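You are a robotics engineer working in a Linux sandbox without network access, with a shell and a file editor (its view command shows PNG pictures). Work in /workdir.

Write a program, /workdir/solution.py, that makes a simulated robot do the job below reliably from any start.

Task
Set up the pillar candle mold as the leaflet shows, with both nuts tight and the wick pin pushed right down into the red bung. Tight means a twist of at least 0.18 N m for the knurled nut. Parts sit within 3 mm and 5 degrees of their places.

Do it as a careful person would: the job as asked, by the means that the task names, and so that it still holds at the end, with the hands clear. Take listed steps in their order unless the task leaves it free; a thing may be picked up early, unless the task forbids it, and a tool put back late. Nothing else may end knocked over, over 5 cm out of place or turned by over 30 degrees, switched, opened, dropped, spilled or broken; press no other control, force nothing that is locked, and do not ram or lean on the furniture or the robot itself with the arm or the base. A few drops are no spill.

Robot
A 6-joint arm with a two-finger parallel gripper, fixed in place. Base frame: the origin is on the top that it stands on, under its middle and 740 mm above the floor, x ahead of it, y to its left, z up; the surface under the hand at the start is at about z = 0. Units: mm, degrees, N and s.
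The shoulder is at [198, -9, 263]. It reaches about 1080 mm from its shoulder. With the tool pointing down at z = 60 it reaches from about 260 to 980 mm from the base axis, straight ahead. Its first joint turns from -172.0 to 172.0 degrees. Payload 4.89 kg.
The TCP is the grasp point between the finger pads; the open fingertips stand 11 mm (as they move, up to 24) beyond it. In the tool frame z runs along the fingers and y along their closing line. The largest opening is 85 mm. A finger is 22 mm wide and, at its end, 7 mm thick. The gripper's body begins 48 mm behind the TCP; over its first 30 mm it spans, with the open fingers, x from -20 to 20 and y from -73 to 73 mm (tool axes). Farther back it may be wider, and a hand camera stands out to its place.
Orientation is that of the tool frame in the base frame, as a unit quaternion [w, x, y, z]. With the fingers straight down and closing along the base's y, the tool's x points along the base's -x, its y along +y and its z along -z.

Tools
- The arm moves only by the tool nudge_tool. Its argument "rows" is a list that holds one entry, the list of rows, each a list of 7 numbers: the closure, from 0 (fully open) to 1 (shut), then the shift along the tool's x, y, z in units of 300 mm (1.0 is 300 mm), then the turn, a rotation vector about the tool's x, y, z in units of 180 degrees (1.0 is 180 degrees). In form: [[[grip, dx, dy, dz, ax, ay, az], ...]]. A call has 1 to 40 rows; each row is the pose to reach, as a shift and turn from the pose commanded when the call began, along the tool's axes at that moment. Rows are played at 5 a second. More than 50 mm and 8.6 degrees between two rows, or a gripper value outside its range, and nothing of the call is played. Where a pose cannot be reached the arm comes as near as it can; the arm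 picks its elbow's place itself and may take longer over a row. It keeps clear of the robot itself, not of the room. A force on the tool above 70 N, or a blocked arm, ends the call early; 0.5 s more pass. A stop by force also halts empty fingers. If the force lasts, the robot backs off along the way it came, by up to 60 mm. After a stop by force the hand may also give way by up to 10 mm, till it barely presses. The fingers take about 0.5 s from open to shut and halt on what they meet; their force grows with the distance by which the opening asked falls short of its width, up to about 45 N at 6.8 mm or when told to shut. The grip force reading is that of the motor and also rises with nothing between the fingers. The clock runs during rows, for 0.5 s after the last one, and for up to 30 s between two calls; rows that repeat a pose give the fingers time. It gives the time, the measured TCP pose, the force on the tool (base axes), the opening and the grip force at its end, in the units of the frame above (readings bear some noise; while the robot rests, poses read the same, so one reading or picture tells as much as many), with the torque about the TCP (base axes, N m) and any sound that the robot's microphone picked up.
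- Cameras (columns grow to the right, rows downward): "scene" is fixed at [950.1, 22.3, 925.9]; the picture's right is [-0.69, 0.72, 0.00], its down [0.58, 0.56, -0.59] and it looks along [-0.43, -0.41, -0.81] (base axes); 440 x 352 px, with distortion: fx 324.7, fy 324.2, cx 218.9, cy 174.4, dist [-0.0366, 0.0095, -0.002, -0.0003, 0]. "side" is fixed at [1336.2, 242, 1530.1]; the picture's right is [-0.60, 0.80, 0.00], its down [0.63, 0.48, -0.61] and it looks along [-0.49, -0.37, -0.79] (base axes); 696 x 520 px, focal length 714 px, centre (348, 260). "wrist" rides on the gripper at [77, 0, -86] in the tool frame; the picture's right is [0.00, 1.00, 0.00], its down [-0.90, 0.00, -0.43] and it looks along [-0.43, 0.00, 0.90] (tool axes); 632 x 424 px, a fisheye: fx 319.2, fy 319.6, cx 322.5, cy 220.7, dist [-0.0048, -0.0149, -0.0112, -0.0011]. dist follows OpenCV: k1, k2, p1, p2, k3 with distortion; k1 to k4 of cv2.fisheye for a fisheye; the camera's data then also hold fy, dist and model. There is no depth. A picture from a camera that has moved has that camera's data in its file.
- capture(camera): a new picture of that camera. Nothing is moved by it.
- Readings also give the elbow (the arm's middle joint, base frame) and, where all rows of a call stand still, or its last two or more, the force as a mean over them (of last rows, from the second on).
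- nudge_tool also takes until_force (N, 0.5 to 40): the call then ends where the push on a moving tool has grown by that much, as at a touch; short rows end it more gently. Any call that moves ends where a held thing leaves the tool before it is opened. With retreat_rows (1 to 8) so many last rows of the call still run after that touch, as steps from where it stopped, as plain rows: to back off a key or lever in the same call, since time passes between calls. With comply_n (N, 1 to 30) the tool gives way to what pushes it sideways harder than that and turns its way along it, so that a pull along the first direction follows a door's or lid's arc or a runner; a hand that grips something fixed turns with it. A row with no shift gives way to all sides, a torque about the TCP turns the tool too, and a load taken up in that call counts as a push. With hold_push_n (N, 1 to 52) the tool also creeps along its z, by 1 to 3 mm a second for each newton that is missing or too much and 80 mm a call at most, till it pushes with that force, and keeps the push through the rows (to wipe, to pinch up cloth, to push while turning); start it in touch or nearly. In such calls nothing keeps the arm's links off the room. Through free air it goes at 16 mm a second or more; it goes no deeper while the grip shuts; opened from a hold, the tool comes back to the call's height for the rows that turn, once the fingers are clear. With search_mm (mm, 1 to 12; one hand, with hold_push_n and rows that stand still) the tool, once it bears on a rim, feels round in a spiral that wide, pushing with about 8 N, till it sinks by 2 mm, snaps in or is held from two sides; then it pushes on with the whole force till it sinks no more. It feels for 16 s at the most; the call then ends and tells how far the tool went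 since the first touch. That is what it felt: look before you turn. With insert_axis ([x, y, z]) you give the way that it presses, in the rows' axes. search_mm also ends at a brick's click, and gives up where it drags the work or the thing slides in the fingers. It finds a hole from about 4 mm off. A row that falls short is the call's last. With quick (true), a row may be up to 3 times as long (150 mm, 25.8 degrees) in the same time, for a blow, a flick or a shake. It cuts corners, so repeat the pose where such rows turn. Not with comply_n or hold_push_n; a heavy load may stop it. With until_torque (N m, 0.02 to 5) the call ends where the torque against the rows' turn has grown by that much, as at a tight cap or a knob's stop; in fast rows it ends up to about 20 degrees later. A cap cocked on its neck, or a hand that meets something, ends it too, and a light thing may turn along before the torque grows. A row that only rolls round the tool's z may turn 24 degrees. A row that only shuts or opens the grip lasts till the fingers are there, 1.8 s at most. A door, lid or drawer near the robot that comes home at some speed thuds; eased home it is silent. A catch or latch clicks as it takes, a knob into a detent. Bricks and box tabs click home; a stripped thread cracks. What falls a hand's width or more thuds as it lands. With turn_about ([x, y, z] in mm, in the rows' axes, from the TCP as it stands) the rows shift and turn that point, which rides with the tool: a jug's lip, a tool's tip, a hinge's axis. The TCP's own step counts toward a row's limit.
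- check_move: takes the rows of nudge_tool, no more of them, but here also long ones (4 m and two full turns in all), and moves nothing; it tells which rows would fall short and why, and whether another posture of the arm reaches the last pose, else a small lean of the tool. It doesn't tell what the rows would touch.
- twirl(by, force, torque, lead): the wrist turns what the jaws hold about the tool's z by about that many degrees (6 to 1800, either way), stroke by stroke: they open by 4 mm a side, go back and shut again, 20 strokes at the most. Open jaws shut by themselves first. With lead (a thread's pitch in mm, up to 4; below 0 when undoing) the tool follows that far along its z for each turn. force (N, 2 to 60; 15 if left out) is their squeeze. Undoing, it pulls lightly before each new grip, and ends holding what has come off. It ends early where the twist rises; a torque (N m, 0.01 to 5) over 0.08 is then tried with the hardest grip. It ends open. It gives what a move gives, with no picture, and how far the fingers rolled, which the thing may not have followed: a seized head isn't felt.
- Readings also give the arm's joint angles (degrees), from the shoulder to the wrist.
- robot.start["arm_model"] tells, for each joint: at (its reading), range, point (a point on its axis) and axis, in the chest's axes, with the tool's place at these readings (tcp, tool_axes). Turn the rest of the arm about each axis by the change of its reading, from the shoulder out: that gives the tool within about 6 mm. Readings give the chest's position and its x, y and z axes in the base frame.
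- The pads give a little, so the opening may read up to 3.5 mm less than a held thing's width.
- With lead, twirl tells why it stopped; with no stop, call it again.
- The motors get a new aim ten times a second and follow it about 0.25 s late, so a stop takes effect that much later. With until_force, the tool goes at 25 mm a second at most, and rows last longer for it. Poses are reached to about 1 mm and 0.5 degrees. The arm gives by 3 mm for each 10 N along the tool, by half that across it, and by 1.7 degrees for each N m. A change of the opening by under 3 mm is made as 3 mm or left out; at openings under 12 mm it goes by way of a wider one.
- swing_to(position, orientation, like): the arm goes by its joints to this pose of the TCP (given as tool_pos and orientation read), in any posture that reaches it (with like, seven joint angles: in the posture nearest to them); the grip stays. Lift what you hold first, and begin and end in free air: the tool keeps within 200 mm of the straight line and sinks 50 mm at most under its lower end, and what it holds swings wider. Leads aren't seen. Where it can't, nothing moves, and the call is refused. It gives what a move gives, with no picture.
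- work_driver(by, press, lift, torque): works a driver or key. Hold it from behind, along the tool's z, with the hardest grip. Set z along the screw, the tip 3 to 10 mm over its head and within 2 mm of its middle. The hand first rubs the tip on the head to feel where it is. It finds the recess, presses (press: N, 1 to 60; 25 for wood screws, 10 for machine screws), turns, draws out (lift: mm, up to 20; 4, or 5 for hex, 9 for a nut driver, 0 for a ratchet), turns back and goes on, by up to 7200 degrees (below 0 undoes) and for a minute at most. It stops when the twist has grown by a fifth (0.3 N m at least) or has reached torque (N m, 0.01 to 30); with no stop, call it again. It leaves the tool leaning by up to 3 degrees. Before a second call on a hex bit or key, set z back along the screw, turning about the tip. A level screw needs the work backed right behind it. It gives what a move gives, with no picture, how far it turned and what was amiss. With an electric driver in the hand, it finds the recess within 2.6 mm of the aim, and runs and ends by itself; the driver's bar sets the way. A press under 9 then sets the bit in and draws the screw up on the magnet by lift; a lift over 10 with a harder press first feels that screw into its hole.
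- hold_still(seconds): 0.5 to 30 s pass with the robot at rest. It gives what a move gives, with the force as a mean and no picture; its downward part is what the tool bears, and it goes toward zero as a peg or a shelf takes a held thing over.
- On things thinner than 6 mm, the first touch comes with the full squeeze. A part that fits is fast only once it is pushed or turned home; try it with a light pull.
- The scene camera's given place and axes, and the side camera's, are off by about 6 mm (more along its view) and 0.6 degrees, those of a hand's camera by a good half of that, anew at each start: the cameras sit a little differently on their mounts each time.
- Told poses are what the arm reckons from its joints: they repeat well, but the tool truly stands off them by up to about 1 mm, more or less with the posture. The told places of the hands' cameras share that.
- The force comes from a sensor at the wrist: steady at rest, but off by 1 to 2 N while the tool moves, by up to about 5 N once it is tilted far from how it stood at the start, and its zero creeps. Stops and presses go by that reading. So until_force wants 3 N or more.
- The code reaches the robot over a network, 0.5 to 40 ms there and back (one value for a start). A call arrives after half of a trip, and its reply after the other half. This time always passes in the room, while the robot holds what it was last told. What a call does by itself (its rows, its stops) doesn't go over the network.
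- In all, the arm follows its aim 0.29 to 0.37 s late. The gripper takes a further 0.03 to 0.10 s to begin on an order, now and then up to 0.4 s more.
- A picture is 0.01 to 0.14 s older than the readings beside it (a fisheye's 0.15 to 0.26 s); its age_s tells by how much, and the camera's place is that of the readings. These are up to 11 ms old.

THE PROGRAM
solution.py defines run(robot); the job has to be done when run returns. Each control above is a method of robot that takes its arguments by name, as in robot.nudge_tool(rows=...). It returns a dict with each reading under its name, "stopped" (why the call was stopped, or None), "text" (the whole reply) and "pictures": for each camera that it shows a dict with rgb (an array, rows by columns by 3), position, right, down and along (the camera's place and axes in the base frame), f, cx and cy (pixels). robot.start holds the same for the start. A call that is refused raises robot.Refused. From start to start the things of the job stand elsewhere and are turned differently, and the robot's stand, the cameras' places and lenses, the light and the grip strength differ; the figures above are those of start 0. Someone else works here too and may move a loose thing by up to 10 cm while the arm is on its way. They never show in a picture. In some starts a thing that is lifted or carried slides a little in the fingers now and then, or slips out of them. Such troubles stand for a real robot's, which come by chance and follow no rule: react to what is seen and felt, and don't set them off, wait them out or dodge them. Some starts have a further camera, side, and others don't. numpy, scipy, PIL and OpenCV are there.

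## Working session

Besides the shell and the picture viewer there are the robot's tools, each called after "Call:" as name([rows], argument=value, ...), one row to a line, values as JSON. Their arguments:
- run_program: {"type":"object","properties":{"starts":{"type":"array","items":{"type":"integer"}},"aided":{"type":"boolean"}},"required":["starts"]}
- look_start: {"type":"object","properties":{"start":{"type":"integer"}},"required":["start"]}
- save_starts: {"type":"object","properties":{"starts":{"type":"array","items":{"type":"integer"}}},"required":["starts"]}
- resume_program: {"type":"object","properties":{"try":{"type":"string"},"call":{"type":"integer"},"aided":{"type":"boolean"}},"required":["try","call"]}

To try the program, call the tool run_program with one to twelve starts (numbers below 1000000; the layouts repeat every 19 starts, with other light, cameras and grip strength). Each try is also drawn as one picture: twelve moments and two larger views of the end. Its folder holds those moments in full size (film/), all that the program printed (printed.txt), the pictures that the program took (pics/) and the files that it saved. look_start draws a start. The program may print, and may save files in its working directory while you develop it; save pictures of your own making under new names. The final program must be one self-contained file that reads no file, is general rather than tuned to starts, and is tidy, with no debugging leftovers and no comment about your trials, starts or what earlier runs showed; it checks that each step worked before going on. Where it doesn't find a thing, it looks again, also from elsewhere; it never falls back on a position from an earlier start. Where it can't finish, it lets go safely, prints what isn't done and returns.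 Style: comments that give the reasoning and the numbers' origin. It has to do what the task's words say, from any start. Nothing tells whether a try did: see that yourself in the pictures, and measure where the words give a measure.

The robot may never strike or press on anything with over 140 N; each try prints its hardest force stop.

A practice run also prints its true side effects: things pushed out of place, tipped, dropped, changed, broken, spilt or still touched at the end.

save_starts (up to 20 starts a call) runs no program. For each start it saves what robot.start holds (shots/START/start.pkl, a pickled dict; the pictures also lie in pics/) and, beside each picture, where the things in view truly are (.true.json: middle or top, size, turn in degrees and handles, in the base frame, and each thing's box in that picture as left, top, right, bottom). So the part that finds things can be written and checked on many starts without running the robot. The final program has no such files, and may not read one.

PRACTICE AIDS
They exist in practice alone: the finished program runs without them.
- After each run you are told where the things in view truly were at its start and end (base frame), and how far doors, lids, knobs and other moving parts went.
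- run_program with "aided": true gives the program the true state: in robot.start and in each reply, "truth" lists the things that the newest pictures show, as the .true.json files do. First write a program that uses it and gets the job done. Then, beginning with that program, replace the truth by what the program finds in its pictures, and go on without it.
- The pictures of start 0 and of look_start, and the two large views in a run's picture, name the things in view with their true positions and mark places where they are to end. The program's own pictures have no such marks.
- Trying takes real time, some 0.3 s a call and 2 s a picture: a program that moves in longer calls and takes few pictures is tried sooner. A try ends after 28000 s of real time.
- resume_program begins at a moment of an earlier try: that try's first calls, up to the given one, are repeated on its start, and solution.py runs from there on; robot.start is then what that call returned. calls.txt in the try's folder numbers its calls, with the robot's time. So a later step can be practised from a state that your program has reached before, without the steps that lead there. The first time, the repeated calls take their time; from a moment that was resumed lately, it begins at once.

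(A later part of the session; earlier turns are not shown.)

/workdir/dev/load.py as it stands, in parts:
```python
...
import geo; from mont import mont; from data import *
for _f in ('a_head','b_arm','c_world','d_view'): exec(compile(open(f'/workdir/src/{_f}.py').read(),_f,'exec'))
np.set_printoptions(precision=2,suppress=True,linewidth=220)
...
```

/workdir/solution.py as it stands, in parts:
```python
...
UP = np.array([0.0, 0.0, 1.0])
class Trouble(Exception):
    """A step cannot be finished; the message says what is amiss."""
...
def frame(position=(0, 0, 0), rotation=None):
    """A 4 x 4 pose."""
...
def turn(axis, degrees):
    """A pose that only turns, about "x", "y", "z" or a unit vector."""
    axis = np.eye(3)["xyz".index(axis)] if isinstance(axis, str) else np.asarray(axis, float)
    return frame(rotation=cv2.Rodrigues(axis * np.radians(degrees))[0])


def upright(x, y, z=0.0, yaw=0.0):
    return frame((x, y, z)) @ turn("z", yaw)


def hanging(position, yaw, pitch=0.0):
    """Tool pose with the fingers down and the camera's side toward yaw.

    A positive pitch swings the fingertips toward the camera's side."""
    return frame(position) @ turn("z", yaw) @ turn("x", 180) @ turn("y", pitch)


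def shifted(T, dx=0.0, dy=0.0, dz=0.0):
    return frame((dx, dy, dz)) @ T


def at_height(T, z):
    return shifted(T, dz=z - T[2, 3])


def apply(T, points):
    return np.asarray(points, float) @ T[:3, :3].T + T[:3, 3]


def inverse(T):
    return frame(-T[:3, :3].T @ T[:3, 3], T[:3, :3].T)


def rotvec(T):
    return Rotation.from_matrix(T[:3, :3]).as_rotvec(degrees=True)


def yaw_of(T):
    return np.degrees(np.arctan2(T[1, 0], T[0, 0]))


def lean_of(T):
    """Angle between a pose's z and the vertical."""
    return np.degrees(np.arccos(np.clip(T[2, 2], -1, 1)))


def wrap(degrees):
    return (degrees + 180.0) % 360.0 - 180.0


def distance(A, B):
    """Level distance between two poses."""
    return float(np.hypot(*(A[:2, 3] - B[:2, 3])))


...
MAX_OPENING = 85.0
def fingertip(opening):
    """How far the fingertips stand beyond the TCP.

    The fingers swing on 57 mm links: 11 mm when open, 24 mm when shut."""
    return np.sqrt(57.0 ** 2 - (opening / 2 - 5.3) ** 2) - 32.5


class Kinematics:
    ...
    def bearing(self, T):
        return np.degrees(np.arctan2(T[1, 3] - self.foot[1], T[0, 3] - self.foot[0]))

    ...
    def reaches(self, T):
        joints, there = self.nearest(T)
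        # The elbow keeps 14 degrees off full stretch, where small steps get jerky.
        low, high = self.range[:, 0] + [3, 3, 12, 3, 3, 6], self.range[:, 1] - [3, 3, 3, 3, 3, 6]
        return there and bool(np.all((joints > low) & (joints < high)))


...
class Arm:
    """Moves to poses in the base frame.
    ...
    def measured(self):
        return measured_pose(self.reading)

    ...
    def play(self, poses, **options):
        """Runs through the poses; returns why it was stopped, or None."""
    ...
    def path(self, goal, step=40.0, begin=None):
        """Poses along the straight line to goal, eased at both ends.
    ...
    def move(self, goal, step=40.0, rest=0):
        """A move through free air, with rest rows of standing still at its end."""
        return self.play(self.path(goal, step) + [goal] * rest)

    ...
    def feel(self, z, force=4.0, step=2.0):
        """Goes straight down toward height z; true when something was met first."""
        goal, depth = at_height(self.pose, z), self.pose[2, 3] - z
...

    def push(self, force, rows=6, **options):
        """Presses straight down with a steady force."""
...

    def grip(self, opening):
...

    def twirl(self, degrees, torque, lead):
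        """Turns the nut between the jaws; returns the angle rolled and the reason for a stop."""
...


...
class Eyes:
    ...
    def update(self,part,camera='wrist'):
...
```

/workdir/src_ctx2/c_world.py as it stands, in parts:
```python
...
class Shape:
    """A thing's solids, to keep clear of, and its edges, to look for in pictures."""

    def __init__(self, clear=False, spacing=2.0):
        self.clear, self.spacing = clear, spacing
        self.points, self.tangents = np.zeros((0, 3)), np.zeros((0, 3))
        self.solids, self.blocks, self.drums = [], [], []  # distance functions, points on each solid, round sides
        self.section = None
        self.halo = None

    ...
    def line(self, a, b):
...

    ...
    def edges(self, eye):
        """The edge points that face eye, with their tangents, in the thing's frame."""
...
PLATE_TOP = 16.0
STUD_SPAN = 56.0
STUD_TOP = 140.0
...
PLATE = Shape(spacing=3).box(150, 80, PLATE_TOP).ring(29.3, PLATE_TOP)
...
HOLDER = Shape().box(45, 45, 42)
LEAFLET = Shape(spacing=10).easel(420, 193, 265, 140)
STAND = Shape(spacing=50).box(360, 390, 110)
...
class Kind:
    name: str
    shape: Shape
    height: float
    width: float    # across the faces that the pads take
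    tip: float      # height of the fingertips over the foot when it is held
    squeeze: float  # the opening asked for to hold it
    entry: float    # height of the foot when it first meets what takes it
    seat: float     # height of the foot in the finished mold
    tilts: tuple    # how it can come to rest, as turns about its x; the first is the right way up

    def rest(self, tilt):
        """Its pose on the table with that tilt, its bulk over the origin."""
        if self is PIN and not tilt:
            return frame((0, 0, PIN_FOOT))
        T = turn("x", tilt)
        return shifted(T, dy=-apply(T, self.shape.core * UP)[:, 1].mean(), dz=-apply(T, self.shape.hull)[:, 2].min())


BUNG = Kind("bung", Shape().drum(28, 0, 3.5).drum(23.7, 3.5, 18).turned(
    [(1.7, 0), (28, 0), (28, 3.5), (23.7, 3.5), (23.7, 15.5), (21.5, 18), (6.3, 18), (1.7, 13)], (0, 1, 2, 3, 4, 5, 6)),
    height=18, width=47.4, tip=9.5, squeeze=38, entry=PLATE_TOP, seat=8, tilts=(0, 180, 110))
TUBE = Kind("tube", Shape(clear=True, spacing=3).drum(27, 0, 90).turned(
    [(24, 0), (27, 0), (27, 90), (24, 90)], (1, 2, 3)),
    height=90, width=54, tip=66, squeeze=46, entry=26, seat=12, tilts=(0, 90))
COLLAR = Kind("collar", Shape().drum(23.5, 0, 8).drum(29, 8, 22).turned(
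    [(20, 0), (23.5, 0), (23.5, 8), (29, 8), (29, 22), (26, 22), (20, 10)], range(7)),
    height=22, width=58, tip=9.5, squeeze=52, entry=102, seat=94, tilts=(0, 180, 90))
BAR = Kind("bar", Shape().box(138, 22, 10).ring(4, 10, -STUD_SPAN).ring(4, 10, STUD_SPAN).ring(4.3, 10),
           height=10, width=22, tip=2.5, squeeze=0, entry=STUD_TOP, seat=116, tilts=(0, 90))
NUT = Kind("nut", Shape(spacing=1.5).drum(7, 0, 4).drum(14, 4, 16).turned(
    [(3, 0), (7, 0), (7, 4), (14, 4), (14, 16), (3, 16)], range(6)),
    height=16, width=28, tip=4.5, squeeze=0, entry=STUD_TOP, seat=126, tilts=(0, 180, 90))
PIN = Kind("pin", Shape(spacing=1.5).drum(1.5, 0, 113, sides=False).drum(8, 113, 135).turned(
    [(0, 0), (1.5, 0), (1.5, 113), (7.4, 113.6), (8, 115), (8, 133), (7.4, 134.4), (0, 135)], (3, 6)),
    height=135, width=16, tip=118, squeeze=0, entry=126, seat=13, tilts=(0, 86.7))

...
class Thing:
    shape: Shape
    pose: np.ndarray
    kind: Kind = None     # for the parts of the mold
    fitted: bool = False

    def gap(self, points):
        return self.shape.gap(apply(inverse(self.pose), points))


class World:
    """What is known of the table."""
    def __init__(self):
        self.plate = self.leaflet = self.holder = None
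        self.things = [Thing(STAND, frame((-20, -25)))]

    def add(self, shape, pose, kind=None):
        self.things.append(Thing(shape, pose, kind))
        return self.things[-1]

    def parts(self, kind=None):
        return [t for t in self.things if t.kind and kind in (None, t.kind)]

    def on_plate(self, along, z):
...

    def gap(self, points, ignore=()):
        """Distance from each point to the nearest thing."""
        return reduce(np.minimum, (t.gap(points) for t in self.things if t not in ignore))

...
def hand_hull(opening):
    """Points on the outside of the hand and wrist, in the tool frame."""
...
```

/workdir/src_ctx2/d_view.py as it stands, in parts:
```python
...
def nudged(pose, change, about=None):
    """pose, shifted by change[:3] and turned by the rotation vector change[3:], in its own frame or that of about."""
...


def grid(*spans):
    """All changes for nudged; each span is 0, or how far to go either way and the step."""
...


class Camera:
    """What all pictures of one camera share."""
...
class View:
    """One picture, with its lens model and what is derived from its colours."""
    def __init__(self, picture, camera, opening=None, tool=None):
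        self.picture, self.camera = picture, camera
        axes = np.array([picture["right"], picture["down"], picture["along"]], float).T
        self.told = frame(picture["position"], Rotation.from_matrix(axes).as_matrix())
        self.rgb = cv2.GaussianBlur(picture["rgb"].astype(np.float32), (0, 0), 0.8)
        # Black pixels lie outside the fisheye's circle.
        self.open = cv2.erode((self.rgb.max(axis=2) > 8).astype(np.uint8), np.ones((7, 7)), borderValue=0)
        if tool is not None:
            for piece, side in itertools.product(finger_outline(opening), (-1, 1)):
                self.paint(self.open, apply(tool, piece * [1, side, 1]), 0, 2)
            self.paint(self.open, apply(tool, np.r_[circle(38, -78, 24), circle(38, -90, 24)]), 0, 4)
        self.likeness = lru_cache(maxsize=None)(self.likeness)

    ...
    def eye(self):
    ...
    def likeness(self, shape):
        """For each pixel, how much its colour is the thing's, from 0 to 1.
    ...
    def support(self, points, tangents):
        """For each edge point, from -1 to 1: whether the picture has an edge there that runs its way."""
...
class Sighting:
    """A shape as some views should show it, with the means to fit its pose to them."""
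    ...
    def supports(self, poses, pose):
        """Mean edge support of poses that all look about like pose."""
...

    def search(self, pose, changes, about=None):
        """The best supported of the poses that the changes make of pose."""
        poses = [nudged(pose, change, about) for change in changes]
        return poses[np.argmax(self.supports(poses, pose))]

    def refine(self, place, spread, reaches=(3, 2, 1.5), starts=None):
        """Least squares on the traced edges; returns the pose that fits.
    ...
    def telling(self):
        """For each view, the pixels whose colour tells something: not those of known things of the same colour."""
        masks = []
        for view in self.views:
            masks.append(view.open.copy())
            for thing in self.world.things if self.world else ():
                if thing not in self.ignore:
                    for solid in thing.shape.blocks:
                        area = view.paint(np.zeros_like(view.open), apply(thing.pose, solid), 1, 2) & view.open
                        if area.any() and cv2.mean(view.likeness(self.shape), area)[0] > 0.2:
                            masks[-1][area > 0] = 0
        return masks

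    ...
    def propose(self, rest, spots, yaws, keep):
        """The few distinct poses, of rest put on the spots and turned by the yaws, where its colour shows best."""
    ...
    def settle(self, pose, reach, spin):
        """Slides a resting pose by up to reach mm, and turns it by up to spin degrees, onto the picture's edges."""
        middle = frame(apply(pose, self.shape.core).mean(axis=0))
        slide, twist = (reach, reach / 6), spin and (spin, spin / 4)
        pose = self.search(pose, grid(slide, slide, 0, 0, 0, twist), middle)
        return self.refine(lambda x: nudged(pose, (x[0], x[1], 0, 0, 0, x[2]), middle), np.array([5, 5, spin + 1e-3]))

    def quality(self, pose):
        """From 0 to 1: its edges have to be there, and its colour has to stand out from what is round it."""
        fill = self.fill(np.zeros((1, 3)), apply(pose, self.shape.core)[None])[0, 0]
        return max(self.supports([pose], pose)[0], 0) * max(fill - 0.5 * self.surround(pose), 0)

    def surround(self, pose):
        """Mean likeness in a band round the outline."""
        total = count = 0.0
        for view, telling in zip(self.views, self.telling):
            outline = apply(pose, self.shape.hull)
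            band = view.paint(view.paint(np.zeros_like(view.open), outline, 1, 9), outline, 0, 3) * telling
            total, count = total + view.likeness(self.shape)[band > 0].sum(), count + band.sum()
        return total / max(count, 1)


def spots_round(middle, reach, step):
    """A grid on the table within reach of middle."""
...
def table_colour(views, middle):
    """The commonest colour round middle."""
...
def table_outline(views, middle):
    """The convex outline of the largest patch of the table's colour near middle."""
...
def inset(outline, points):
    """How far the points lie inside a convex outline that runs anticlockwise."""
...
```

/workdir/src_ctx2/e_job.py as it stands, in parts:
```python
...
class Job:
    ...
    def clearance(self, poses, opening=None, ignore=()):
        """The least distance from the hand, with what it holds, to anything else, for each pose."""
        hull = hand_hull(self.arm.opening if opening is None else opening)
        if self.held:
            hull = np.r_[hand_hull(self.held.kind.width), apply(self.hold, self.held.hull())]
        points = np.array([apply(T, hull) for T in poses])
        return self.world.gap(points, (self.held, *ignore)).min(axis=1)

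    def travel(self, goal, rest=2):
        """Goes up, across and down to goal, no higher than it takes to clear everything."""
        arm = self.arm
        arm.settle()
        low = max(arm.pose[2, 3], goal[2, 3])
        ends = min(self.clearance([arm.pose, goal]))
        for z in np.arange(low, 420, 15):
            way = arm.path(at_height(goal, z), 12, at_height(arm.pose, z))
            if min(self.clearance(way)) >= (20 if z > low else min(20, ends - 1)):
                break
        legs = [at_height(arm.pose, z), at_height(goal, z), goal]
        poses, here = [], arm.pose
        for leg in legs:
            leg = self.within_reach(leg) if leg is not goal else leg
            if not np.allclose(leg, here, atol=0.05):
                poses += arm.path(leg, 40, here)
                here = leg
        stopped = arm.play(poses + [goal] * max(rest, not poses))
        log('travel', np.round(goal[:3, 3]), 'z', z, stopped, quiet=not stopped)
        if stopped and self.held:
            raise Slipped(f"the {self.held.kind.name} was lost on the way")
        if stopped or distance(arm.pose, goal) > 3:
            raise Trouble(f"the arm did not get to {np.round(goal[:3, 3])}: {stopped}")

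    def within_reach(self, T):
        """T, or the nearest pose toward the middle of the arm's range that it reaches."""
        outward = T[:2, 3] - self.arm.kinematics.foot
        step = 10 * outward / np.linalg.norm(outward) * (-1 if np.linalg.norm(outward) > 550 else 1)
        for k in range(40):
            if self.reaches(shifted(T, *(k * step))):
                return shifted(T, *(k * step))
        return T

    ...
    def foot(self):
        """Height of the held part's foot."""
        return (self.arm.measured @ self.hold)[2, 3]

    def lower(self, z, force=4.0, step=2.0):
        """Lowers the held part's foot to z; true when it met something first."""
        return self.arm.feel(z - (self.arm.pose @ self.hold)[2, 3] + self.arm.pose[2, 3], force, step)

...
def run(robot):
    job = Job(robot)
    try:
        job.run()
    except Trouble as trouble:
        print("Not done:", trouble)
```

```bash
cd /workdir && git add -A >/dev/null && git commit -qm "state after context 2" && git mv src/e_job.py src/f_job.py && cat > src/e_eyes.py <<'E'
class Eyes:
    """Fills the world from pictures and keeps it up to date."""

    def __init__(self, robot, arm, world):
        self.robot, self.arm, self.world = robot, arm, world
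        self.wrist = Camera()
        self.lens = apply(inverse(arm.measured), robot.start["pictures"]["wrist"]["position"])  # in the tool frame
        # The scene camera is too coarse for the parts, but it is aimed at the work.
        self.scene = View(robot.start["pictures"]["scene"], Camera())
        self.middle = self.scene.eye - self.scene.pose[:3, 2] * self.scene.eye[2] / self.scene.pose[2, 2]
        self.scene.camera.table = table_colour([self.scene], self.middle)
        self.outline = table_outline([self.scene], self.middle)

    def look(self):
        picture = self.robot.capture(camera="wrist")["pictures"]["wrist"]
        return View(picture, self.wrist, self.arm.width, self.arm.measured)

    def spots(self, middle, reach, step, margin=0):
        spots = spots_round(middle, reach, step)
        return spots[inset(self.outline, spots) > margin]

    # -------- what stays in place

    def learn_table(self, views):
        self.wrist.table = table_colour(views, self.middle)
        self.outline = table_outline([self.scene, *views], self.middle)
        for view in views:
            view.likeness.cache_clear()

    def find_leaflet(self, views):
        """The leaflet is the tallest thing on the table, so it is found first."""
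        sighting, poses = Sighting(LEAFLET, [self.scene, *views]), []
        # It hides the table behind it, so it may stand outside the outline.
        for pose in sighting.propose(np.eye(4), self.spots(self.middle, 700, 30, -120), np.arange(0, 360, 12), 3):
            for finer in sighting.propose(np.eye(4), spots_round(pose[:3, 3], 60, 8), yaw_of(pose) + np.arange(-15, 16, 3), 1):
                poses.append(sighting.settle(finer, 36, 6))
        quality, pose = sighting.best(poses)
        self.world.leaflet = self.world.put(self.world.leaflet, LEAFLET, pose if quality > 0.2 else None)

    def find_plate(self, view):
        sighting = Sighting(PLATE, [view], self.world, [self.world.plate])
        poses = sighting.propose(np.eye(4), self.spots(self.middle, 600, 8, 50), np.arange(0, 180, 8), 3)
        quality, pose = sighting.best([sighting.settle(pose, 9, 6) for pose in poses])
        self.world.plate = self.world.put(self.world.plate, PLATE, pose if quality > 0.28 else None)

    def calibrate(self, views):
        """Fits the plate and the camera's true place on the hand to views from all sides; true if they agree."""
        plate, starts = self.world.plate, []
        for view in views:
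            single = Sighting(PLATE, [view])
            rough = single.search(plate.pose, grid((15, 1.5), (15, 1.5), 0, 0, 0, (3, 3)))
            starts.append(single.refine(lambda x: nudged(rough, x), [5, 5, 5, 0.5, 0.5, 1], (4, 2)))

        def place(x):
            self.wrist.mount = nudged(np.eye(4), x[3:])
            return nudged(plate.pose, (x[0], x[1], 0, 0, 0, x[2]))

        sighting = Sighting(PLATE, views)
        # The mount is said to be off by some 3 mm, more along the view, and 0.4 degrees.
        plate.pose = sighting.refine(place, [10, 10, 3, 3, 3, 5, 0.4, 0.4, 0.4], (2, 2, 1.5), starts)
        return sighting.support(plate.pose) > 0.5

    def find_holder(self, views, pin):
        sighting = Sighting(HOLDER, views, self.world, [pin, self.world.holder])
        _, pose = sighting.best([sighting.settle(upright(*pin.pose[:2, 3], 0, yaw), 6, 12) for yaw in range(0, 90, 22)])
        self.world.holder = self.world.put(self.world.holder, HOLDER, pose)

    # -------- the parts

    def locate(self, part, views, spots, tilts=(0,)):
        """The quality and the pose of the best sighting of the part on the spots."""
        kind, poses = part.kind, []
        sighting = Sighting(kind.shape, views, self.world, [part])
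        for tilt in tilts:
            yaws = np.arange(0, 180, 6) if kind is BAR else np.arange(0, 360, 10) if tilt % 180 else [0]
            poses += [sighting.settle(pose, 6, 6 * (len(yaws) > 1)) for pose in sighting.propose(kind.rest(tilt), spots, yaws, 3)]
        return sighting.best(poses)

    def find(self, part, views, tilts=(0,)):
        """Looks for the part all over the table; true if it was found."""
        quality, pose = self.locate(part, views, self.spots(self.world.plate.pose[:3, 3], 700, 5, 10), tilts)
        if quality > part.kind.sure:
            part.pose = pose
        return quality > part.kind.sure

    def follow(self, part, view):
        """Measures the part where it was known to be or, if it was moved, near there; true if it was seen."""
        kind = part.kind
        sighting = Sighting(kind.shape, [view], self.world, [part])
        turnable = kind is BAR or 30 < lean_of(part.pose) < 150
        quality, pose = sighting.best([sighting.settle(part.pose, 6, 6 * turnable)])
        # Someone may move a thing by up to 100 mm.
        moved = self.locate(part, [view], self.spots(part.pose[:3, 3], 130, 3), [kind.tilt_of(part.pose)])
        if moved[0] > quality + 0.05:
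            quality, pose = moved[0], kind.aligned(moved[1], part.pose)
        if quality > kind.sure:
            part.pose = pose
        return quality > kind.sure

    def watch(self, view, besides):
        """Follows the other loose parts that no longer show where the view should have them."""
        for part in self.world.parts():
            if part is not besides and not part.fitted:
                sighting = Sighting(part.shape, [view], self.world, [part])
                if sighting.shown(part.pose) > 0.4 and sighting.quality(sighting.settle(part.pose, 3, 0)) < part.kind.sure:
                    self.follow(part, view)

    def in_hand(self, part, hold):
        """The held part's pose in the tool frame, given what it was before; None if it is not seen there."""
        view, tool = self.look(), self.arm.measured
        sighting = Sighting(part.shape, [view])
        pads = tool @ frame((0, 0, fingertip(self.arm.width) - 5))
        kept = sighting.search(tool @ hold, grid((4, 1), (2, 1), 0, 0, 0, 0), pads)
        kept = sighting.refine(lambda x: nudged(kept, (x[0], x[1], 0, 0, 0, 0), pads), [3, 2])
        # Flat pads leave it free to slide along them and to swing about their closing line.
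        slid = sighting.search(kept, grid((10, 1.25), 0, (10, 1.25), 0, (24, 4), 0), pads)
        slid = sighting.refine(lambda x: nudged(slid, (x[0], x[1], x[2], 0, x[3], 0), pads), [3, 1, 3, 5])
        pose = slid if sighting.support(slid) > sighting.support(kept) + 0.05 else kept
        return inverse(tool) @ pose if sighting.support(pose) > 0.2 else None

    def fitted(self, part, goal):
        """Where the part sits, near its goal."""
        sighting = Sighting(part.shape, [self.look()], self.world, [part])
        return sighting.refine(lambda x: nudged(goal, (x[0], x[1], 0, 0, 0, x[2])), [1, 1, 1])


E
python3 - <<'E'
import re
p='/workdir/src/d_view.py'; s=open(p).read()
s=s.replace('''    def search(self, pose, changes, about=None):''','''    def support(self, pose):
        return self.supports([pose], pose)[0]

    def shown(self, pose):
        """The share of its facing edges that the first view can show."""
        view = self.views[0]
        return len(self.edges(view, pose)[0]) / len(self.shape.edges(apply(inverse(pose), view.eye))[0])

    def search(self, pose, changes, about=None):''')
s=s.replace("max(self.supports([pose], pose)[0], 0)","max(self.support(pose), 0)")
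s=s.replace("np.array([5, 5, spin + 1e-3]))","[5, 5, spin + 1e-3])")
s=s.replace('''    def surround(self, pose):''','''    def best(self, poses):
        """The highest quality among the poses, and the pose that has it."""
        return max(((self.quality(pose), pose) for pose in poses), key=lambda pair: pair[0], default=(0, None))

    def surround(self, pose):''')
s=s.replace("for thing in self.world.things if self.world else ():","for thing in self.world.known if self.world else ():")
open(p,'w').write(s)
p='/workdir/src/c_world.py'; s=open(p).read()
s=s.replace('''    tilts: tuple    # how it can come to rest, as turns about its x; the first is the right way up
''','''    tilts: tuple    # how it can come to rest, as turns about its x; the first is the right way up
    sure: float     # the quality of a sighting from which it is believed
''')
s=s.replace('''dz=-apply(T, self.shape.hull)[:, 2].min())
''','''dz=-apply(T, self.shape.hull)[:, 2].min())

    def tilt_of(self, pose):
        return min(self.tilts, key=lambda tilt: abs(tilt - lean_of(pose)))

    def alike(self, pose, step=10):
        """The poses that look the same as pose."""
        return [pose @ turn("z", spin) for spin in range(0, 360, 180 if self is BAR else step)]

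    def aligned(self, pose, other):
        """Of the poses that look like pose, the one turned most like other."""
        return max(self.alike(pose, 1), key=lambda T: np.sum(T[:3, :3] * other[:3, :3]))
''')
s=s.replace("tilts=(0, 180, 110))","tilts=(0, 180, 110), sure=0.35)").replace("seat=12, tilts=(0, 90))","seat=12, tilts=(0, 90), sure=0.2)")
s=s.replace("seat=94, tilts=(0, 180, 90))","seat=94, tilts=(0, 180, 90), sure=0.3)").replace("seat=116, tilts=(0, 90))","seat=116, tilts=(0, 90), sure=0.35)")
s=s.replace("seat=126, tilts=(0, 180, 90))","seat=126, tilts=(0, 180, 90), sure=0.27)").replace("tilts=(0, 86.7))","tilts=(0, 86.7), sure=0.38)")
s=s.replace('''    pose: np.ndarray
    kind''','''    pose: np.ndarray      # None while it is not known
    kind''')
s=s.replace('''        self.things = [Thing(STAND, frame((-20, -25)))]

    def add(self, shape, pose, kind=None):
        self.things.append(Thing(shape, pose, kind))
        return self.things[-1]

    def parts(self, kind=None):
        return [t for t in self.things if t.kind and kind in (None, t.kind)]
''','''        self.plate, self.leaflet, self.holder = (Thing(shape, None) for shape in (PLATE, LEAFLET, HOLDER))
        # The parts stand in the order of the leaflet's steps.
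        self.parts = [Thing(kind.shape, None, kind) for kind in (BUNG, TUBE, COLLAR, BAR, NUT, NUT, PIN)]
        self.things = [Thing(STAND, frame((-20, -25))), self.plate, self.leaflet, self.holder, *self.parts]

    @property
    def known(self):
        return [thing for thing in self.things if thing.pose is not None]
''').replace("        self.plate = self.leaflet = self.holder = None\n","")
s=s.replace("for t in self.things if t not in ignore))","for t in self.known if t not in ignore))")
open(p,'w').write(s)
p='/workdir/src/e_eyes.py'; s=open(p).read()
s=s.replace("self.world.leaflet = self.world.put(self.world.leaflet, LEAFLET, pose if quality > 0.2 else None)","if quality > 0.2:\n            self.world.leaflet.pose = pose")
s=s.replace("self.world.plate = self.world.put(self.world.plate, PLATE, pose if quality > 0.28 else None)","if quality > 0.28:\n            self.world.plate.pose = pose")
s=s.replace('''        _, pose = sighting.best([sighting.settle(upright(*pin.pose[:2, 3], 0, yaw), 6, 12) for yaw in range(0, 90, 22)])
        self.world.holder = self.world.put(self.world.holder, HOLDER, pose)''','''        poses = [sighting.settle(upright(*pin.pose[:2, 3], 0, yaw), 6, 12) for yaw in range(0, 90, 22)]
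        self.world.holder.pose = sighting.best(poses)[1]''')
s=s.replace('''        for part in self.world.parts():
            if part is not besides and not part.fitted:''','''        for part in self.world.parts:
            if part is not besides and part.pose is not None and not part.fitted:''')
open(p,'w').write(s)
E
cat > src/f_job.py <<'E'
# ---------------------------------------------------------------- the job

@dataclass
class Grasp:
    """A way to hold a part."""
    tool: np.ndarray  # the tool's pose in the part's frame
    width: float      # of the part between the pads
    opening: float    # of the fingers on their way down to it
    cost: float


class Slipped(Trouble):
    """The part is not where it was meant to be; it has to be found and taken anew."""


def fitting_grasps(kind):
    """Holds that keep the fingers above what the part goes into. The tool leans where reach or room is short."""
    offsets = (0, -15, 15, -30, 30) if kind is BAR else (0,)
    for pitch, offset, spare in itertools.product((0, -8, 8, -16, 16, -25, 25), offsets, (14, 8)):
        # A leaning pad's lower corner dips by 11 mm * sin(pitch).
        tips = (offset, 0, kind.tip + 11 * abs(np.sin(np.radians(pitch))))
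        tool = hanging(tips, 0, pitch) @ frame((0, 0, -fingertip(kind.width)))
        yield Grasp(tool, kind.width, kind.width + spare, abs(pitch) / 2 + abs(offset) / 5 + (14 - spare) / 2)


class Hand:
    """Gets about the table without touching anything, and takes, carries and sets down parts."""

    def __init__(self, robot):
        self.arm = Arm(robot)
        self.world = World()
        self.eyes = Eyes(robot, self.arm, self.world)
        self.kinematics = self.arm.kinematics
        self.held = None   # the part between the fingers
        self.hold = None   # its pose in the tool frame
        self.grasp = None

    # -------- moving about

    def clearance(self, poses, ignore=()):
        """The least distance from the hand, with what it holds, to anything else, for each pose."""
        hull = hand_hull(round(self.arm.opening))
        if self.held:
            hull = np.r_[hand_hull(self.grasp.width), apply(self.hold, self.held.shape.hull)]
        return self.world.gap(np.array([apply(T, hull) for T in poses]), (self.held, *ignore)).min(axis=1)

    def within_reach(self, T):
        """T, or the nearest pose toward the middle of the arm's range that it reaches."""
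        outward = T[:2, 3] - self.kinematics.foot
        step = 10 * outward / np.linalg.norm(outward) * (-1 if np.linalg.norm(outward) > 550 else 1)
        return next((shifted(T, *(k * step)) for k in range(40) if self.kinematics.reaches(shifted(T, *(k * step)))), T)

    def travel(self, goal, rest=2):
        """Goes up, across and down to goal, no higher than it takes to clear everything by 20 mm."""
        arm = self.arm
        arm.settle()
        low = max(arm.pose[2, 3], goal[2, 3])
        ends = min(self.clearance([arm.pose, goal]))
        for z in np.arange(low, max(low + 1, 420), 15):
            way = arm.path(at_height(goal, z), 12, at_height(arm.pose, z))
            if min(self.clearance(way)) >= (20 if z > low else min(20, ends - 1)):
                break
        poses, here = [], arm.pose
        for leg in (self.within_reach(at_height(arm.pose, z)), self.within_reach(at_height(goal, z)), goal):
            if not np.allclose(leg, here, atol=0.02):
                poses += arm.path(leg, 40, here)
                here = leg
        stopped = arm.play(poses + [goal] * max(rest, not poses))
        if stopped and self.held:
            raise Slipped(f"the {self.held.kind.name} was lost on the way")
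        if stopped or distance(arm.pose, goal) > 3:
            raise Trouble(f"the arm did not get to {np.round(goal[:3, 3])}: {stopped}")

    def rise(self, by):
        self.arm.move(shifted(self.arm.pose, dz=by))
        self.arm.settle()

    def view_from(self, point, z, spin=0.0, pitch=8.0):
        """A picture from z over point, or as near as is safe; spin is the hand's turn from facing the base."""
        yaw = self.kinematics.bearing(frame(point[:2])) + 180 + spin
        for lift in range(0, 260, 20):
            goal = self.within_reach(hanging((*point[:2], z + lift), yaw, pitch))
            if self.clearance([goal])[0] > 15:
                break
        self.travel(goal)
        return self.eyes.look()

    # -------- looking

    def survey(self):
        """Finds the leaflet and the plate, learns where the camera truly sits, then finds the parts."""
        world, eyes = self.world, self.eyes
        views = []
        for point in [eyes.middle, *eyes.spots(eyes.middle, 290, 200, 200)]:
            # 340 mm is well above the leaflet, wherever it stands.
            views.append(self.view_from(point, 340))
            eyes.learn_table(views)
            if world.leaflet.pose is None:
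                eyes.find_leaflet(views[-2:])
            eyes.find_plate(views[-1])
            if world.leaflet.pose is not None and world.plate.pose is not None:
                break
        else:
            raise Trouble("the base plate and the leaflet were not both found")
        # The plate is the same at both ends; its y is taken to point toward the leaflet.
        if apply(inverse(world.plate.pose), world.leaflet.pose[:3, 3])[1] < 0:
            world.plate.pose = world.plate.pose @ turn("z", 180)
        views = [self.view_from(point, 330) for point in self.lookouts()[:2]]
        eyes.learn_table(views)
        eyes.find_leaflet(views)
        # Turning the hand over the plate sets the camera's error apart from the plate's.
        views += [self.view_from(world.plate.pose[:3, 3], 190, spin, 0) for spin in (-140, -50, 40, 130)]
        if not eyes.calibrate(views):
            raise Trouble("the pictures of the base plate do not agree")
        # The plainest parts first: once known, they cannot be mistaken for the others.
        order = sorted(world.parts, key=lambda part: -part.kind.sure)
        for part in order:
            if eyes.find(part, views) and part.kind is PIN:
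                eyes.find_holder(views, part)
        for part in order:
            if part.pose is None:
                self.search(part)

    def lookouts(self):
        """Places from which the table round the plate can be seen, the best first."""
        places = [(-200, -30), (200, -30), (0, -200), (-400, 0), (400, 0), (-300, -250), (300, -250), (0, 100)]
        return [apply(self.world.plate.pose, (*place, 0)) for place in places]

    def search(self, part):
        """Looks for a part whose place is not known, first where it was last."""
        last, part.pose = part.pose, None
        for point in ([] if last is None else [last[:3, 3]]) + self.lookouts():
            views = [self.view_from(point, 260, spin) for spin in (-70, 70)]
            if self.eyes.find(part, views, part.kind.tilts):
                return
        raise Trouble(f"the {part.kind.name} was not found")

    # -------- planning

    def rate(self, part, grasp, poses, opening):
        """The poses of the part that leave room for the hand, with their costs, the cheapest first."""
        tools = [pose @ grasp.tool for pose in poses]
        hull = hand_hull(opening)
        points = np.array([apply(tool, hull) for tool in tools])
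        gaps = self.world.gap(points, [part])
        # The fingertips come close to what the part rests on; that is meant.
        tips = hull[:, 2] > fingertip(opening) - 12
        gaps = np.where(tips & (gaps > 0), np.maximum(gaps, 12 * (points[..., 2] > PLATE_TOP)), gaps).min(axis=1)
        rated = []
        for pose, tool, gap, lowest in zip(poses, tools, gaps, points[..., 2].min(axis=1)):
            if gap > 1.5 and lowest > 0.8:
                top = apply(pose, (0, 0, part.kind.height))
                sight = top + np.linspace(0.1, 1, 16)[:, None] * (apply(tool, self.eyes.lens) + 45 * UP - top)
                # The camera toward the base leaves the last joint free to turn both ways.
                spin = abs(wrap(yaw_of(tool) - self.kinematics.bearing(tool) - 180))
                rated.append((100 / min(gap, 25) + 2 * (self.world.gap(sight, [part]).min() < 8) + spin / 90, pose))
        return sorted(rated, key=lambda pair: pair[0])

    def plan(self, part, grasps, goals):
        """The roomiest grasp that the arm reaches both where the part is and at one of the goals.

        Returns it with the pose of the part, among those that look alike, and the goal; or None."""
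        least, best = np.inf, None
        for grasp in sorted(grasps, key=lambda grasp: grasp.cost):
            cost, ends = grasp.cost, []
            for poses, opening in ((part.kind.alike(part.pose), grasp.opening), (goals, grasp.width + 8)):
                # Either end costs 4 even with all the room it wants.
                rated = self.rate(part, grasp, poses, opening) if cost + 8 - 4 * len(ends) < least else []
                more, pose = next((pair for pair in rated if self.reachable(pair[1] @ grasp.tool)), (np.inf, None))
                cost, ends = cost + more, ends + [pose]
            if cost < least:
                least, best = cost, (grasp, *ends)
        return best

    def reachable(self, T):
        return self.kinematics.reaches(T) and self.kinematics.reaches(shifted(T, dz=90))

    # -------- taking, carrying and setting down

    def fetch(self, part, grasps, goals):
        """Takes the part; returns the goal that suits its grasp, or None if it was not taken."""
        arm, eyes = self.arm, self.eyes
        plan = self.plan(part, grasps, goals)
        if plan is None:
            raise Trouble(f"there is no room to take the {part.kind.name}")
        grasp, planned, goal = plan
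        part.pose, arm.opening = planned, grasp.opening
        # A look from high up guards the way down, a look from close by aims the hand.
        top = apply(planned, part.shape.hull)[:, 2].max()
        close = top + 22 - apply(planned @ grasp.tool, hand_hull(grasp.opening))[:, 2].min()
        for rise in (110, close):
            self.travel(self.within_reach(shifted(part.pose @ grasp.tool, dz=rise)))
            view = eyes.look()
            if not eyes.follow(part, view):
                raise Slipped(f"the {part.kind.name} is not where it was")
            eyes.watch(view, part)
            pick = part.pose @ grasp.tool
            if distance(part.pose, planned) > 8 or self.clearance([pick], [part])[0] < 1:
                return None
        arm.move(at_height(pick, arm.pose[2, 3]))
        if not arm.feel(pick[2, 3], 5, 5):
            arm.grip(part.kind.squeeze)
            self.held, self.grasp, self.hold = part, grasp, inverse(grasp.tool)
            if self.check_hold():
                return goal
            self.held = None
            arm.grip(grasp.opening)
        self.rise(pick[2, 3] + close - arm.pose[2, 3])
        return None

    def check_hold(self):
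        """Measures how the part sits in the fingers; false if it is not there."""
        # The pads give up to 3.5 mm, the bung's rubber some more.
        gripping = self.grasp.width - (8 if self.held.kind is BUNG else 5) < self.arm.width < self.grasp.width + 2
        hold = self.eyes.in_hand(self.held, self.hold) if gripping else None
        if hold is not None:
            self.hold = hold
        return hold is not None

    def carry(self, pose):
        """Brings the held part to pose, allowing for how it sits in the fingers when it gets there."""
        self.travel(pose @ inverse(self.hold))
        if not self.check_hold():
            raise Slipped(f"the {self.held.kind.name} slipped out")
        self.arm.move(pose @ inverse(self.hold), rest=1)

    @property
    def foot(self):
        """Height of the held part's foot."""
        return (self.arm.measured @ self.hold)[2, 3]

    def lower(self, z, force=4.0, step=2.0):
        """Lowers the held part's foot to z; true when it met something first."""
        return self.arm.feel(z - (self.arm.pose @ self.hold)[2, 3] + self.arm.pose[2, 3], force, step)

    def release(self):
        """Lets go, and rises till the fingertips are over the part."""
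        arm, part = self.arm, self.held
        part.pose, self.held = arm.measured @ self.hold, None
        arm.grip(self.grasp.width + 8)
        self.rise(apply(part.pose, part.shape.hull)[:, 2].max() + 15 - apply(arm.pose, hand_hull(arm.opening))[:, 2].min())

    def press(self, part, goal, opening, forces):
        """Presses on the part with the fingertips, harder each time, till it stands no higher than at goal.

        Returns by how much it is still too high."""
        arm, tip = self.arm, fingertip(opening)
        top = goal[2, 3] + part.kind.height
        arm.grip(opening)
        self.travel(goal @ hanging((0, 0, arm.pose[2, 3] - goal[2, 3]), 0), 0)
        for force in (*forces, None):
            arm.feel(top + tip - 4, 4, 3)
            over = arm.measured[2, 3] - tip - top
            if over < 1.0 or force is None:
                break
            arm.push(force, 12)
            self.rise(0.3 * force + 4)  # the arm gives by 0.3 mm for each N
        self.rise(20)
        return over


class Job:
    """The leaflet's steps."""

    def __init__(self, robot):
        self.hand = Hand(robot)
        self.arm, self.world, self.eyes = self.hand.arm, self.hand.world, self.hand.eyes

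    def run(self):
        self.hand.survey()
        bung, tube, collar, bar, first, second, pin = self.world.parts
        self.fit(bung, self.seat_bung)
        self.fit(tube, self.seat_tube)
        self.fit(collar, self.seat_collar)
        self.fit(bar, self.seat_bar)
        # Tightening one nut alone would tip the bar, so the first stops 0.6 of its 6 turns short.
        self.fit(first, self.seat_nut, -STUD_SPAN)
        self.screw(first, 1950)
        self.fit(second, self.seat_nut, STUD_SPAN)
        for nut in (second, first, second, first):
            self.tighten(nut)
        self.fit(pin, self.seat_pin)
        self.hand.rise(60)

    def fit(self, part, seat, along=0.0):
        """Takes the part to its place on the plate and seats it there, starting over when it gets away."""
        hand, kind = self.hand, part.kind
        place = self.world.on_plate(along, kind.seat)
        for _ in range(12):
            try:
                goal = hand.fetch(part, fitting_grasps(kind), (BAR if kind is PIN else kind).alike(place, 15))
                if goal is None:
                    continue
                if kind is PIN:
                    hand.rise(50)
                for z in sorted({max(kind.entry + 12, STUD_TOP + 15), kind.entry + 12}, reverse=True):
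                    hand.carry(at_height(goal, z))
                seat(part, goal)
                part.fitted = True
                return
            except Slipped:
                hand.held = None
                self.arm.grip(MAX_OPENING)
                hand.search(part)
        raise Trouble(f"the {kind.name} could not be fitted")

    def confirm(self, part, goal, over):
        if abs(over) > 2.0:
            raise Slipped(f"the {part.kind.name} stands {over:.0f} mm off its seat")
        part.pose = goal

    def seat_bung(self, part, goal):
        hand = self.hand
        hand.lower(BUNG.seat - 1, 8)
        hand.release()
        self.confirm(part, goal, hand.press(part, goal, 0, (30, 48)))

    def seat_tube(self, part, goal):
        hand = self.hand
        hand.lower(TUBE.seat - 1, 12)
        self.arm.push(45, 12)
        self.arm.push(3, 3)
        hand.release()
        self.confirm(part, goal, hand.press(part, goal, 42, (20, 32, 48)))

    def seat_collar(self, part, goal):
        hand = self.hand
        hand.lower(COLLAR.seat - 1, 6)
        hand.release()
        self.confirm(part, goal, hand.press(part, goal, 46, (12, 25)))

    def seat_bar(self, part, goal):
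        hand = self.hand
        hand.lower(BAR.seat - 1, 6, 3)
        if hand.foot > BAR.entry - 3:
            self.arm.push(8, 10, search_mm=4)
            hand.lower(BAR.seat - 1, 6, 3)
        hand.release()
        self.confirm(part, goal, hand.press(part, goal, 0, (12,)))

    def seat_nut(self, part, goal):
        hand = self.hand
        hand.lower(128, 5)
        if hand.foot > 135:
            self.arm.push(8, 10, search_mm=4)
        foot = hand.foot
        hand.release()
        self.confirm(part, at_height(goal, 132), foot - 132)

    def screw(self, nut, degrees):
        """Turns the nut down by that much at most; true if it stopped for being tight."""
        hand, arm = self.hand, self.arm
        arm.opening = NUT.width + 10
        yaw = hand.kinematics.bearing(nut.pose) + 180
        tool = hanging(apply(nut.pose, (0, 0, NUT.tip + fingertip(NUT.width))), yaw)
        hand.travel(shifted(tool, dz=25), 0)
        arm.feel(tool[2, 3], 5, 5)
        done, stopped = 0, None
        while degrees - done > 30 and not stopped:
            rolled, stopped = arm.twirl(min(degrees - done, 1800), 0.3, 1.0)
            done += abs(rolled)
        nut.pose = at_height(nut.pose, max(NUT.seat, nut.pose[2, 3] - done / 360))
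        hand.rise(30)
        return bool(stopped)

    def tighten(self, nut):
        if not self.screw(nut, 3600):
            raise Trouble("a nut does not get tight")

    def seat_pin(self, part, goal):
        hand = self.hand
        bar = self.world.parts[3]
        hand.carry(at_height(goal, PIN.entry + 25))
        hand.lower(PIN.seat - 1, 18, 4)
        hand.release()
        self.confirm(part, goal, hand.press(part, goal, 0, (30, 46)))


def run(robot):
    job = Job(robot)
    try:
        job.run()
    except Trouble as trouble:
        print("Not done:", trouble)
E
cat > dev/spy.py <<'E'


# ======== development only: logging and saved views
import pickle, time, traceback
NAMES={'silicone bung':BUNG,'clear mold tube':TUBE,'pouring collar':COLLAR,'clamp bar':BAR,'knurled nut':NUT,'wick pin':PIN}
SPY=dict(n=0,truth=[],tag='',hand=None,q=[])
np.set_printoptions(precision=1,suppress=True,linewidth=250)
def log(*a):
    h=SPY['hand']; t=h.arm.reading.get('t',0) if h else 0
    print(f'{t:4.0f}',*[f'{x:.2f}' if isinstance(x,(float,np.floating)) else x for x in a],file=open('log.txt','a'))
def terr(kind,pose,R=None):
    if pose is None: return ''
    c=apply(pose,(0,0,kind.height/2)); ts=[t for t in SPY['truth'] if NAMES.get(t['name']) is kind]
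    if not ts: return ''
    t=min(ts,key=lambda t:np.linalg.norm(c-t['centre'])); e=c-t['centre']
    return f"err{e if R is None else R.T@e} tilt{t['tilt']}/{lean_of(pose):.0f}"
def spy(cls,name,after=None,before=None):
    f=getattr(cls,name)
    def g(self,*a,**k):
        if before: before(self,*a,**k)
        try: r=f(self,*a,**k)
        except Trouble as e:
            if not getattr(e,'told',0): e.told=1; log('RAISE',name,type(e).__name__,e,SPY['hand'].arm.reading.get('stopped'),SPY['hand'].arm.reading.get('heard'),SPY['hand'].arm.measured[:3,3])
            raise
        if after: after(self,r,*a,**k)
        return r
    setattr(cls,name,g)
def _look(self):
    o=self.robot.capture(camera='wrist'); SPY['truth']=o.get('truth',[]); h=SPY['hand']
    c=dict(o['pictures']['wrist']); c['png']=cv2.imencode('.png',c.pop('rgb'))[1]
    tag='/'.join(f.name for f in traceback.extract_stack()[:-1] if f.name not in('g','run','<module>','<listcomp>') and 'solution' in f.filename)
    pickle.dump(dict(tag=tag,pic=c,arm={k:v for k,v in self.arm.reading.items() if k not in('pictures','truth')},truth=SPY['truth'],mount=self.wrist.mount,table=self.wrist.table,outline=self.outline,
        poses=[t.pose for t in self.world.things],fitted=[t.fitted for t in self.world.things],held=h.held and self.world.parts.index(h.held),hold=h.hold,part=SPY.get('part')),open(f"v{SPY['n']:03d}.pkl",'wb')); SPY['n']+=1; SPY['q']=[]
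    return View(o['pictures']['wrist'],self.wrist,self.arm.width,self.arm.measured)
Eyes.look=_look
def qs():
    q,SPY['q']=SPY['q'],[]; return f"v{SPY['n']-1} q="+','.join(f'{x:.2f}' for x in q)
spy(Sighting,'best',lambda s,r,*a:SPY['q'].append(r[0]))
spy(Hand,'__init__',lambda s,r,*a:SPY.update(hand=s))
spy(Eyes,'find_leaflet',lambda s,r,*a:log('leaflet',qs()))
spy(Eyes,'find_plate',lambda s,r,*a:log('plate',qs()))
spy(Eyes,'calibrate',lambda s,r,v:log('calib',r,float(Sighting(PLATE,v).support(s.world.plate.pose)),s.wrist.mount[:3,3],rotvec(s.wrist.mount),s.world.plate.pose[:2,3],yaw_of(s.world.plate.pose)))
spy(Eyes,'find',lambda s,r,p,*a,**k:log('find',p.kind.name,r,qs(),p.pose is not None and (p.pose[:3,3],round(lean_of(p.pose)))))
spy(Eyes,'follow',lambda s,r,p,*a:log('follow',p.kind.name,r,qs(),'moved %.1f'%distance(p.pose,SPY['was']),terr(p.kind,p.pose)),lambda s,p,*a:SPY.update(was=p.pose,q=[]))
def _ih(s,r,p,hold):
    T=s.arm.measured
    if r is None: return log('in_hand',p.kind.name,'NONE',qs())
    log('in_hand',p.kind.name,qs(),'w',s.arm.width,'d',r[:3,3]-hold[:3,3],rotvec(r@inverse(hold))[1].round(1),terr(p.kind,T@r,T[:3,:3]))
spy(Eyes,'in_hand',_ih)
spy(Hand,'plan',lambda s,r,p,*a:log('plan',p.kind.name,r and (round(r[0].cost,1),r[0].opening,'lean',round(180-lean_of(r[1]@r[0].tool)),round(180-lean_of(r[2]@r[0].tool))),'%.1fs'%(time.process_time()-SPY['t'])),lambda s,p,*a:SPY.update(t=time.process_time(),part=s.world.parts.index(p)))
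spy(Hand,'lower',lambda s,r,*a:log('lower',s.held.kind.name,r,'foot',s.foot,s.arm.reading['stopped'] if r and 'push' not in s.arm.reading['stopped'] else ''))
spy(Arm,'push',lambda s,r,f,*a,**k:log('push',f,'z',s.measured[2,3],'foot',SPY['hand'].held and SPY['hand'].foot,s.force,r or '',s.reading.get('heard') or ''))
spy(Arm,'twirl',lambda s,r,*a:log('twirl',r[0],r[1],s.reading.get('heard') or ''))
def _press(s,r,p,goal,*a):
    s.eyes.look(); log('press',p.kind.name,'over',r,f"v{SPY['n']-1}",terr(p.kind,goal))
spy(Hand,'press',_press)
for _n in ('travel','fetch','carry','search','survey'): spy(Hand,_n)
for _n in ('confirm','fit','tighten'): spy(Job,_n)
spy(Job,'run',lambda s,r:log('DONE'))
E
cat > dev/build.sh <<'E'
#!/bin/sh
# build.sh [extra dev files...]
cd /workdir && cat src/[a-z]_*.py "$@" > solution.py && python3 -m pyflakes solution.py 2>/dev/null | head; python3 -c "import ast;ast.parse(open('/workdir/solution.py').read())"
E
chmod +x dev/build.sh; dev/build.sh dev/spy.py; sed -i "s/for _f in ('a_head','b_arm','c_world','d_view')/for _f in [f[4:-3] for f in sorted(glob.glob('src\/[a-z]_*.py'))]/" dev/load.py; python3 -c "exec(open('dev/load.py').read()); print(World().things[0].pose)"
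```

```text
[[  1.   0.   0. -20.]
 [  0.   1.   0. -25.]
 [  0.   0.   1.   0.]
 [  0.   0.   0.   1.]]bash: git: command not found
Traceback (most recent call last):
  File "<stdin>", line 65, in <module>
FileNotFoundError: [Errno 2] No such file or directory: '/workdir/src/e_eyes.py'
```

Call:
run_program(starts=[0], aided=true)

```text
start 0: the program crashed; ended at 0 s after 0 calls; force stops 0; side effects: none; picture: runs/013_start0/film.png
truly, at the start (base frame, mm): silicone bung middle [733.0, -241.0, 9.0], turned 62.0 degrees; clear mold tube middle [637.0, -203.0, 45.0], turned 74.0 degrees; pouring collar middle [787.0, -344.0, 11.0], turned -18.0 degrees; clamp bar middle [332.0, -263.0, 5.0], turned -173.0 degrees; wick pin middle [401.0, -415.0, 73.0], turned 180.0 degrees; knurled nut middle [483.0, -285.0, 8.0], turned 155.0 degrees; knurled nut middle [339.0, -407.0, 8.0], turned -27.0 degrees; short cream pillar candle middle [33.0, -652.0, 30.0], turned 165.0 degrees; tall cream pillar candle middle [-50.0, -674.0, 40.0], turned -171.0 degrees
truly, at the end (base frame, mm): silicone bung middle [733.0, -241.0, 9.0], turned 62.0 degrees; clear mold tube middle [637.0, -203.0, 45.0], turned 74.0 degrees; pouring collar middle [787.0, -344.0, 11.0], turned -18.0 degrees; clamp bar middle [332.0, -263.0, 5.0], turned -173.0 degrees; wick pin middle [401.0, -415.0, 73.0], turned 180.0 degrees; knurled nut middle [483.0, -285.0, 8.0], turned 155.0 degrees; knurled nut middle [339.0, -407.0, 8.0], turned -27.0 degrees; short cream pillar candle middle [33.0, -652.0, 30.0], turned 165.0 degrees; tall cream pillar candle middle [-50.0, -674.0, 40.0], turned -171.0 degrees
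Traceback (most recent call last):
  File "solution.py", line 1640, in <module>
    Eyes.look=_look
    ^^^^
NameError: name 'Eyes' is not defined. Did you mean: 'bytes'?
```

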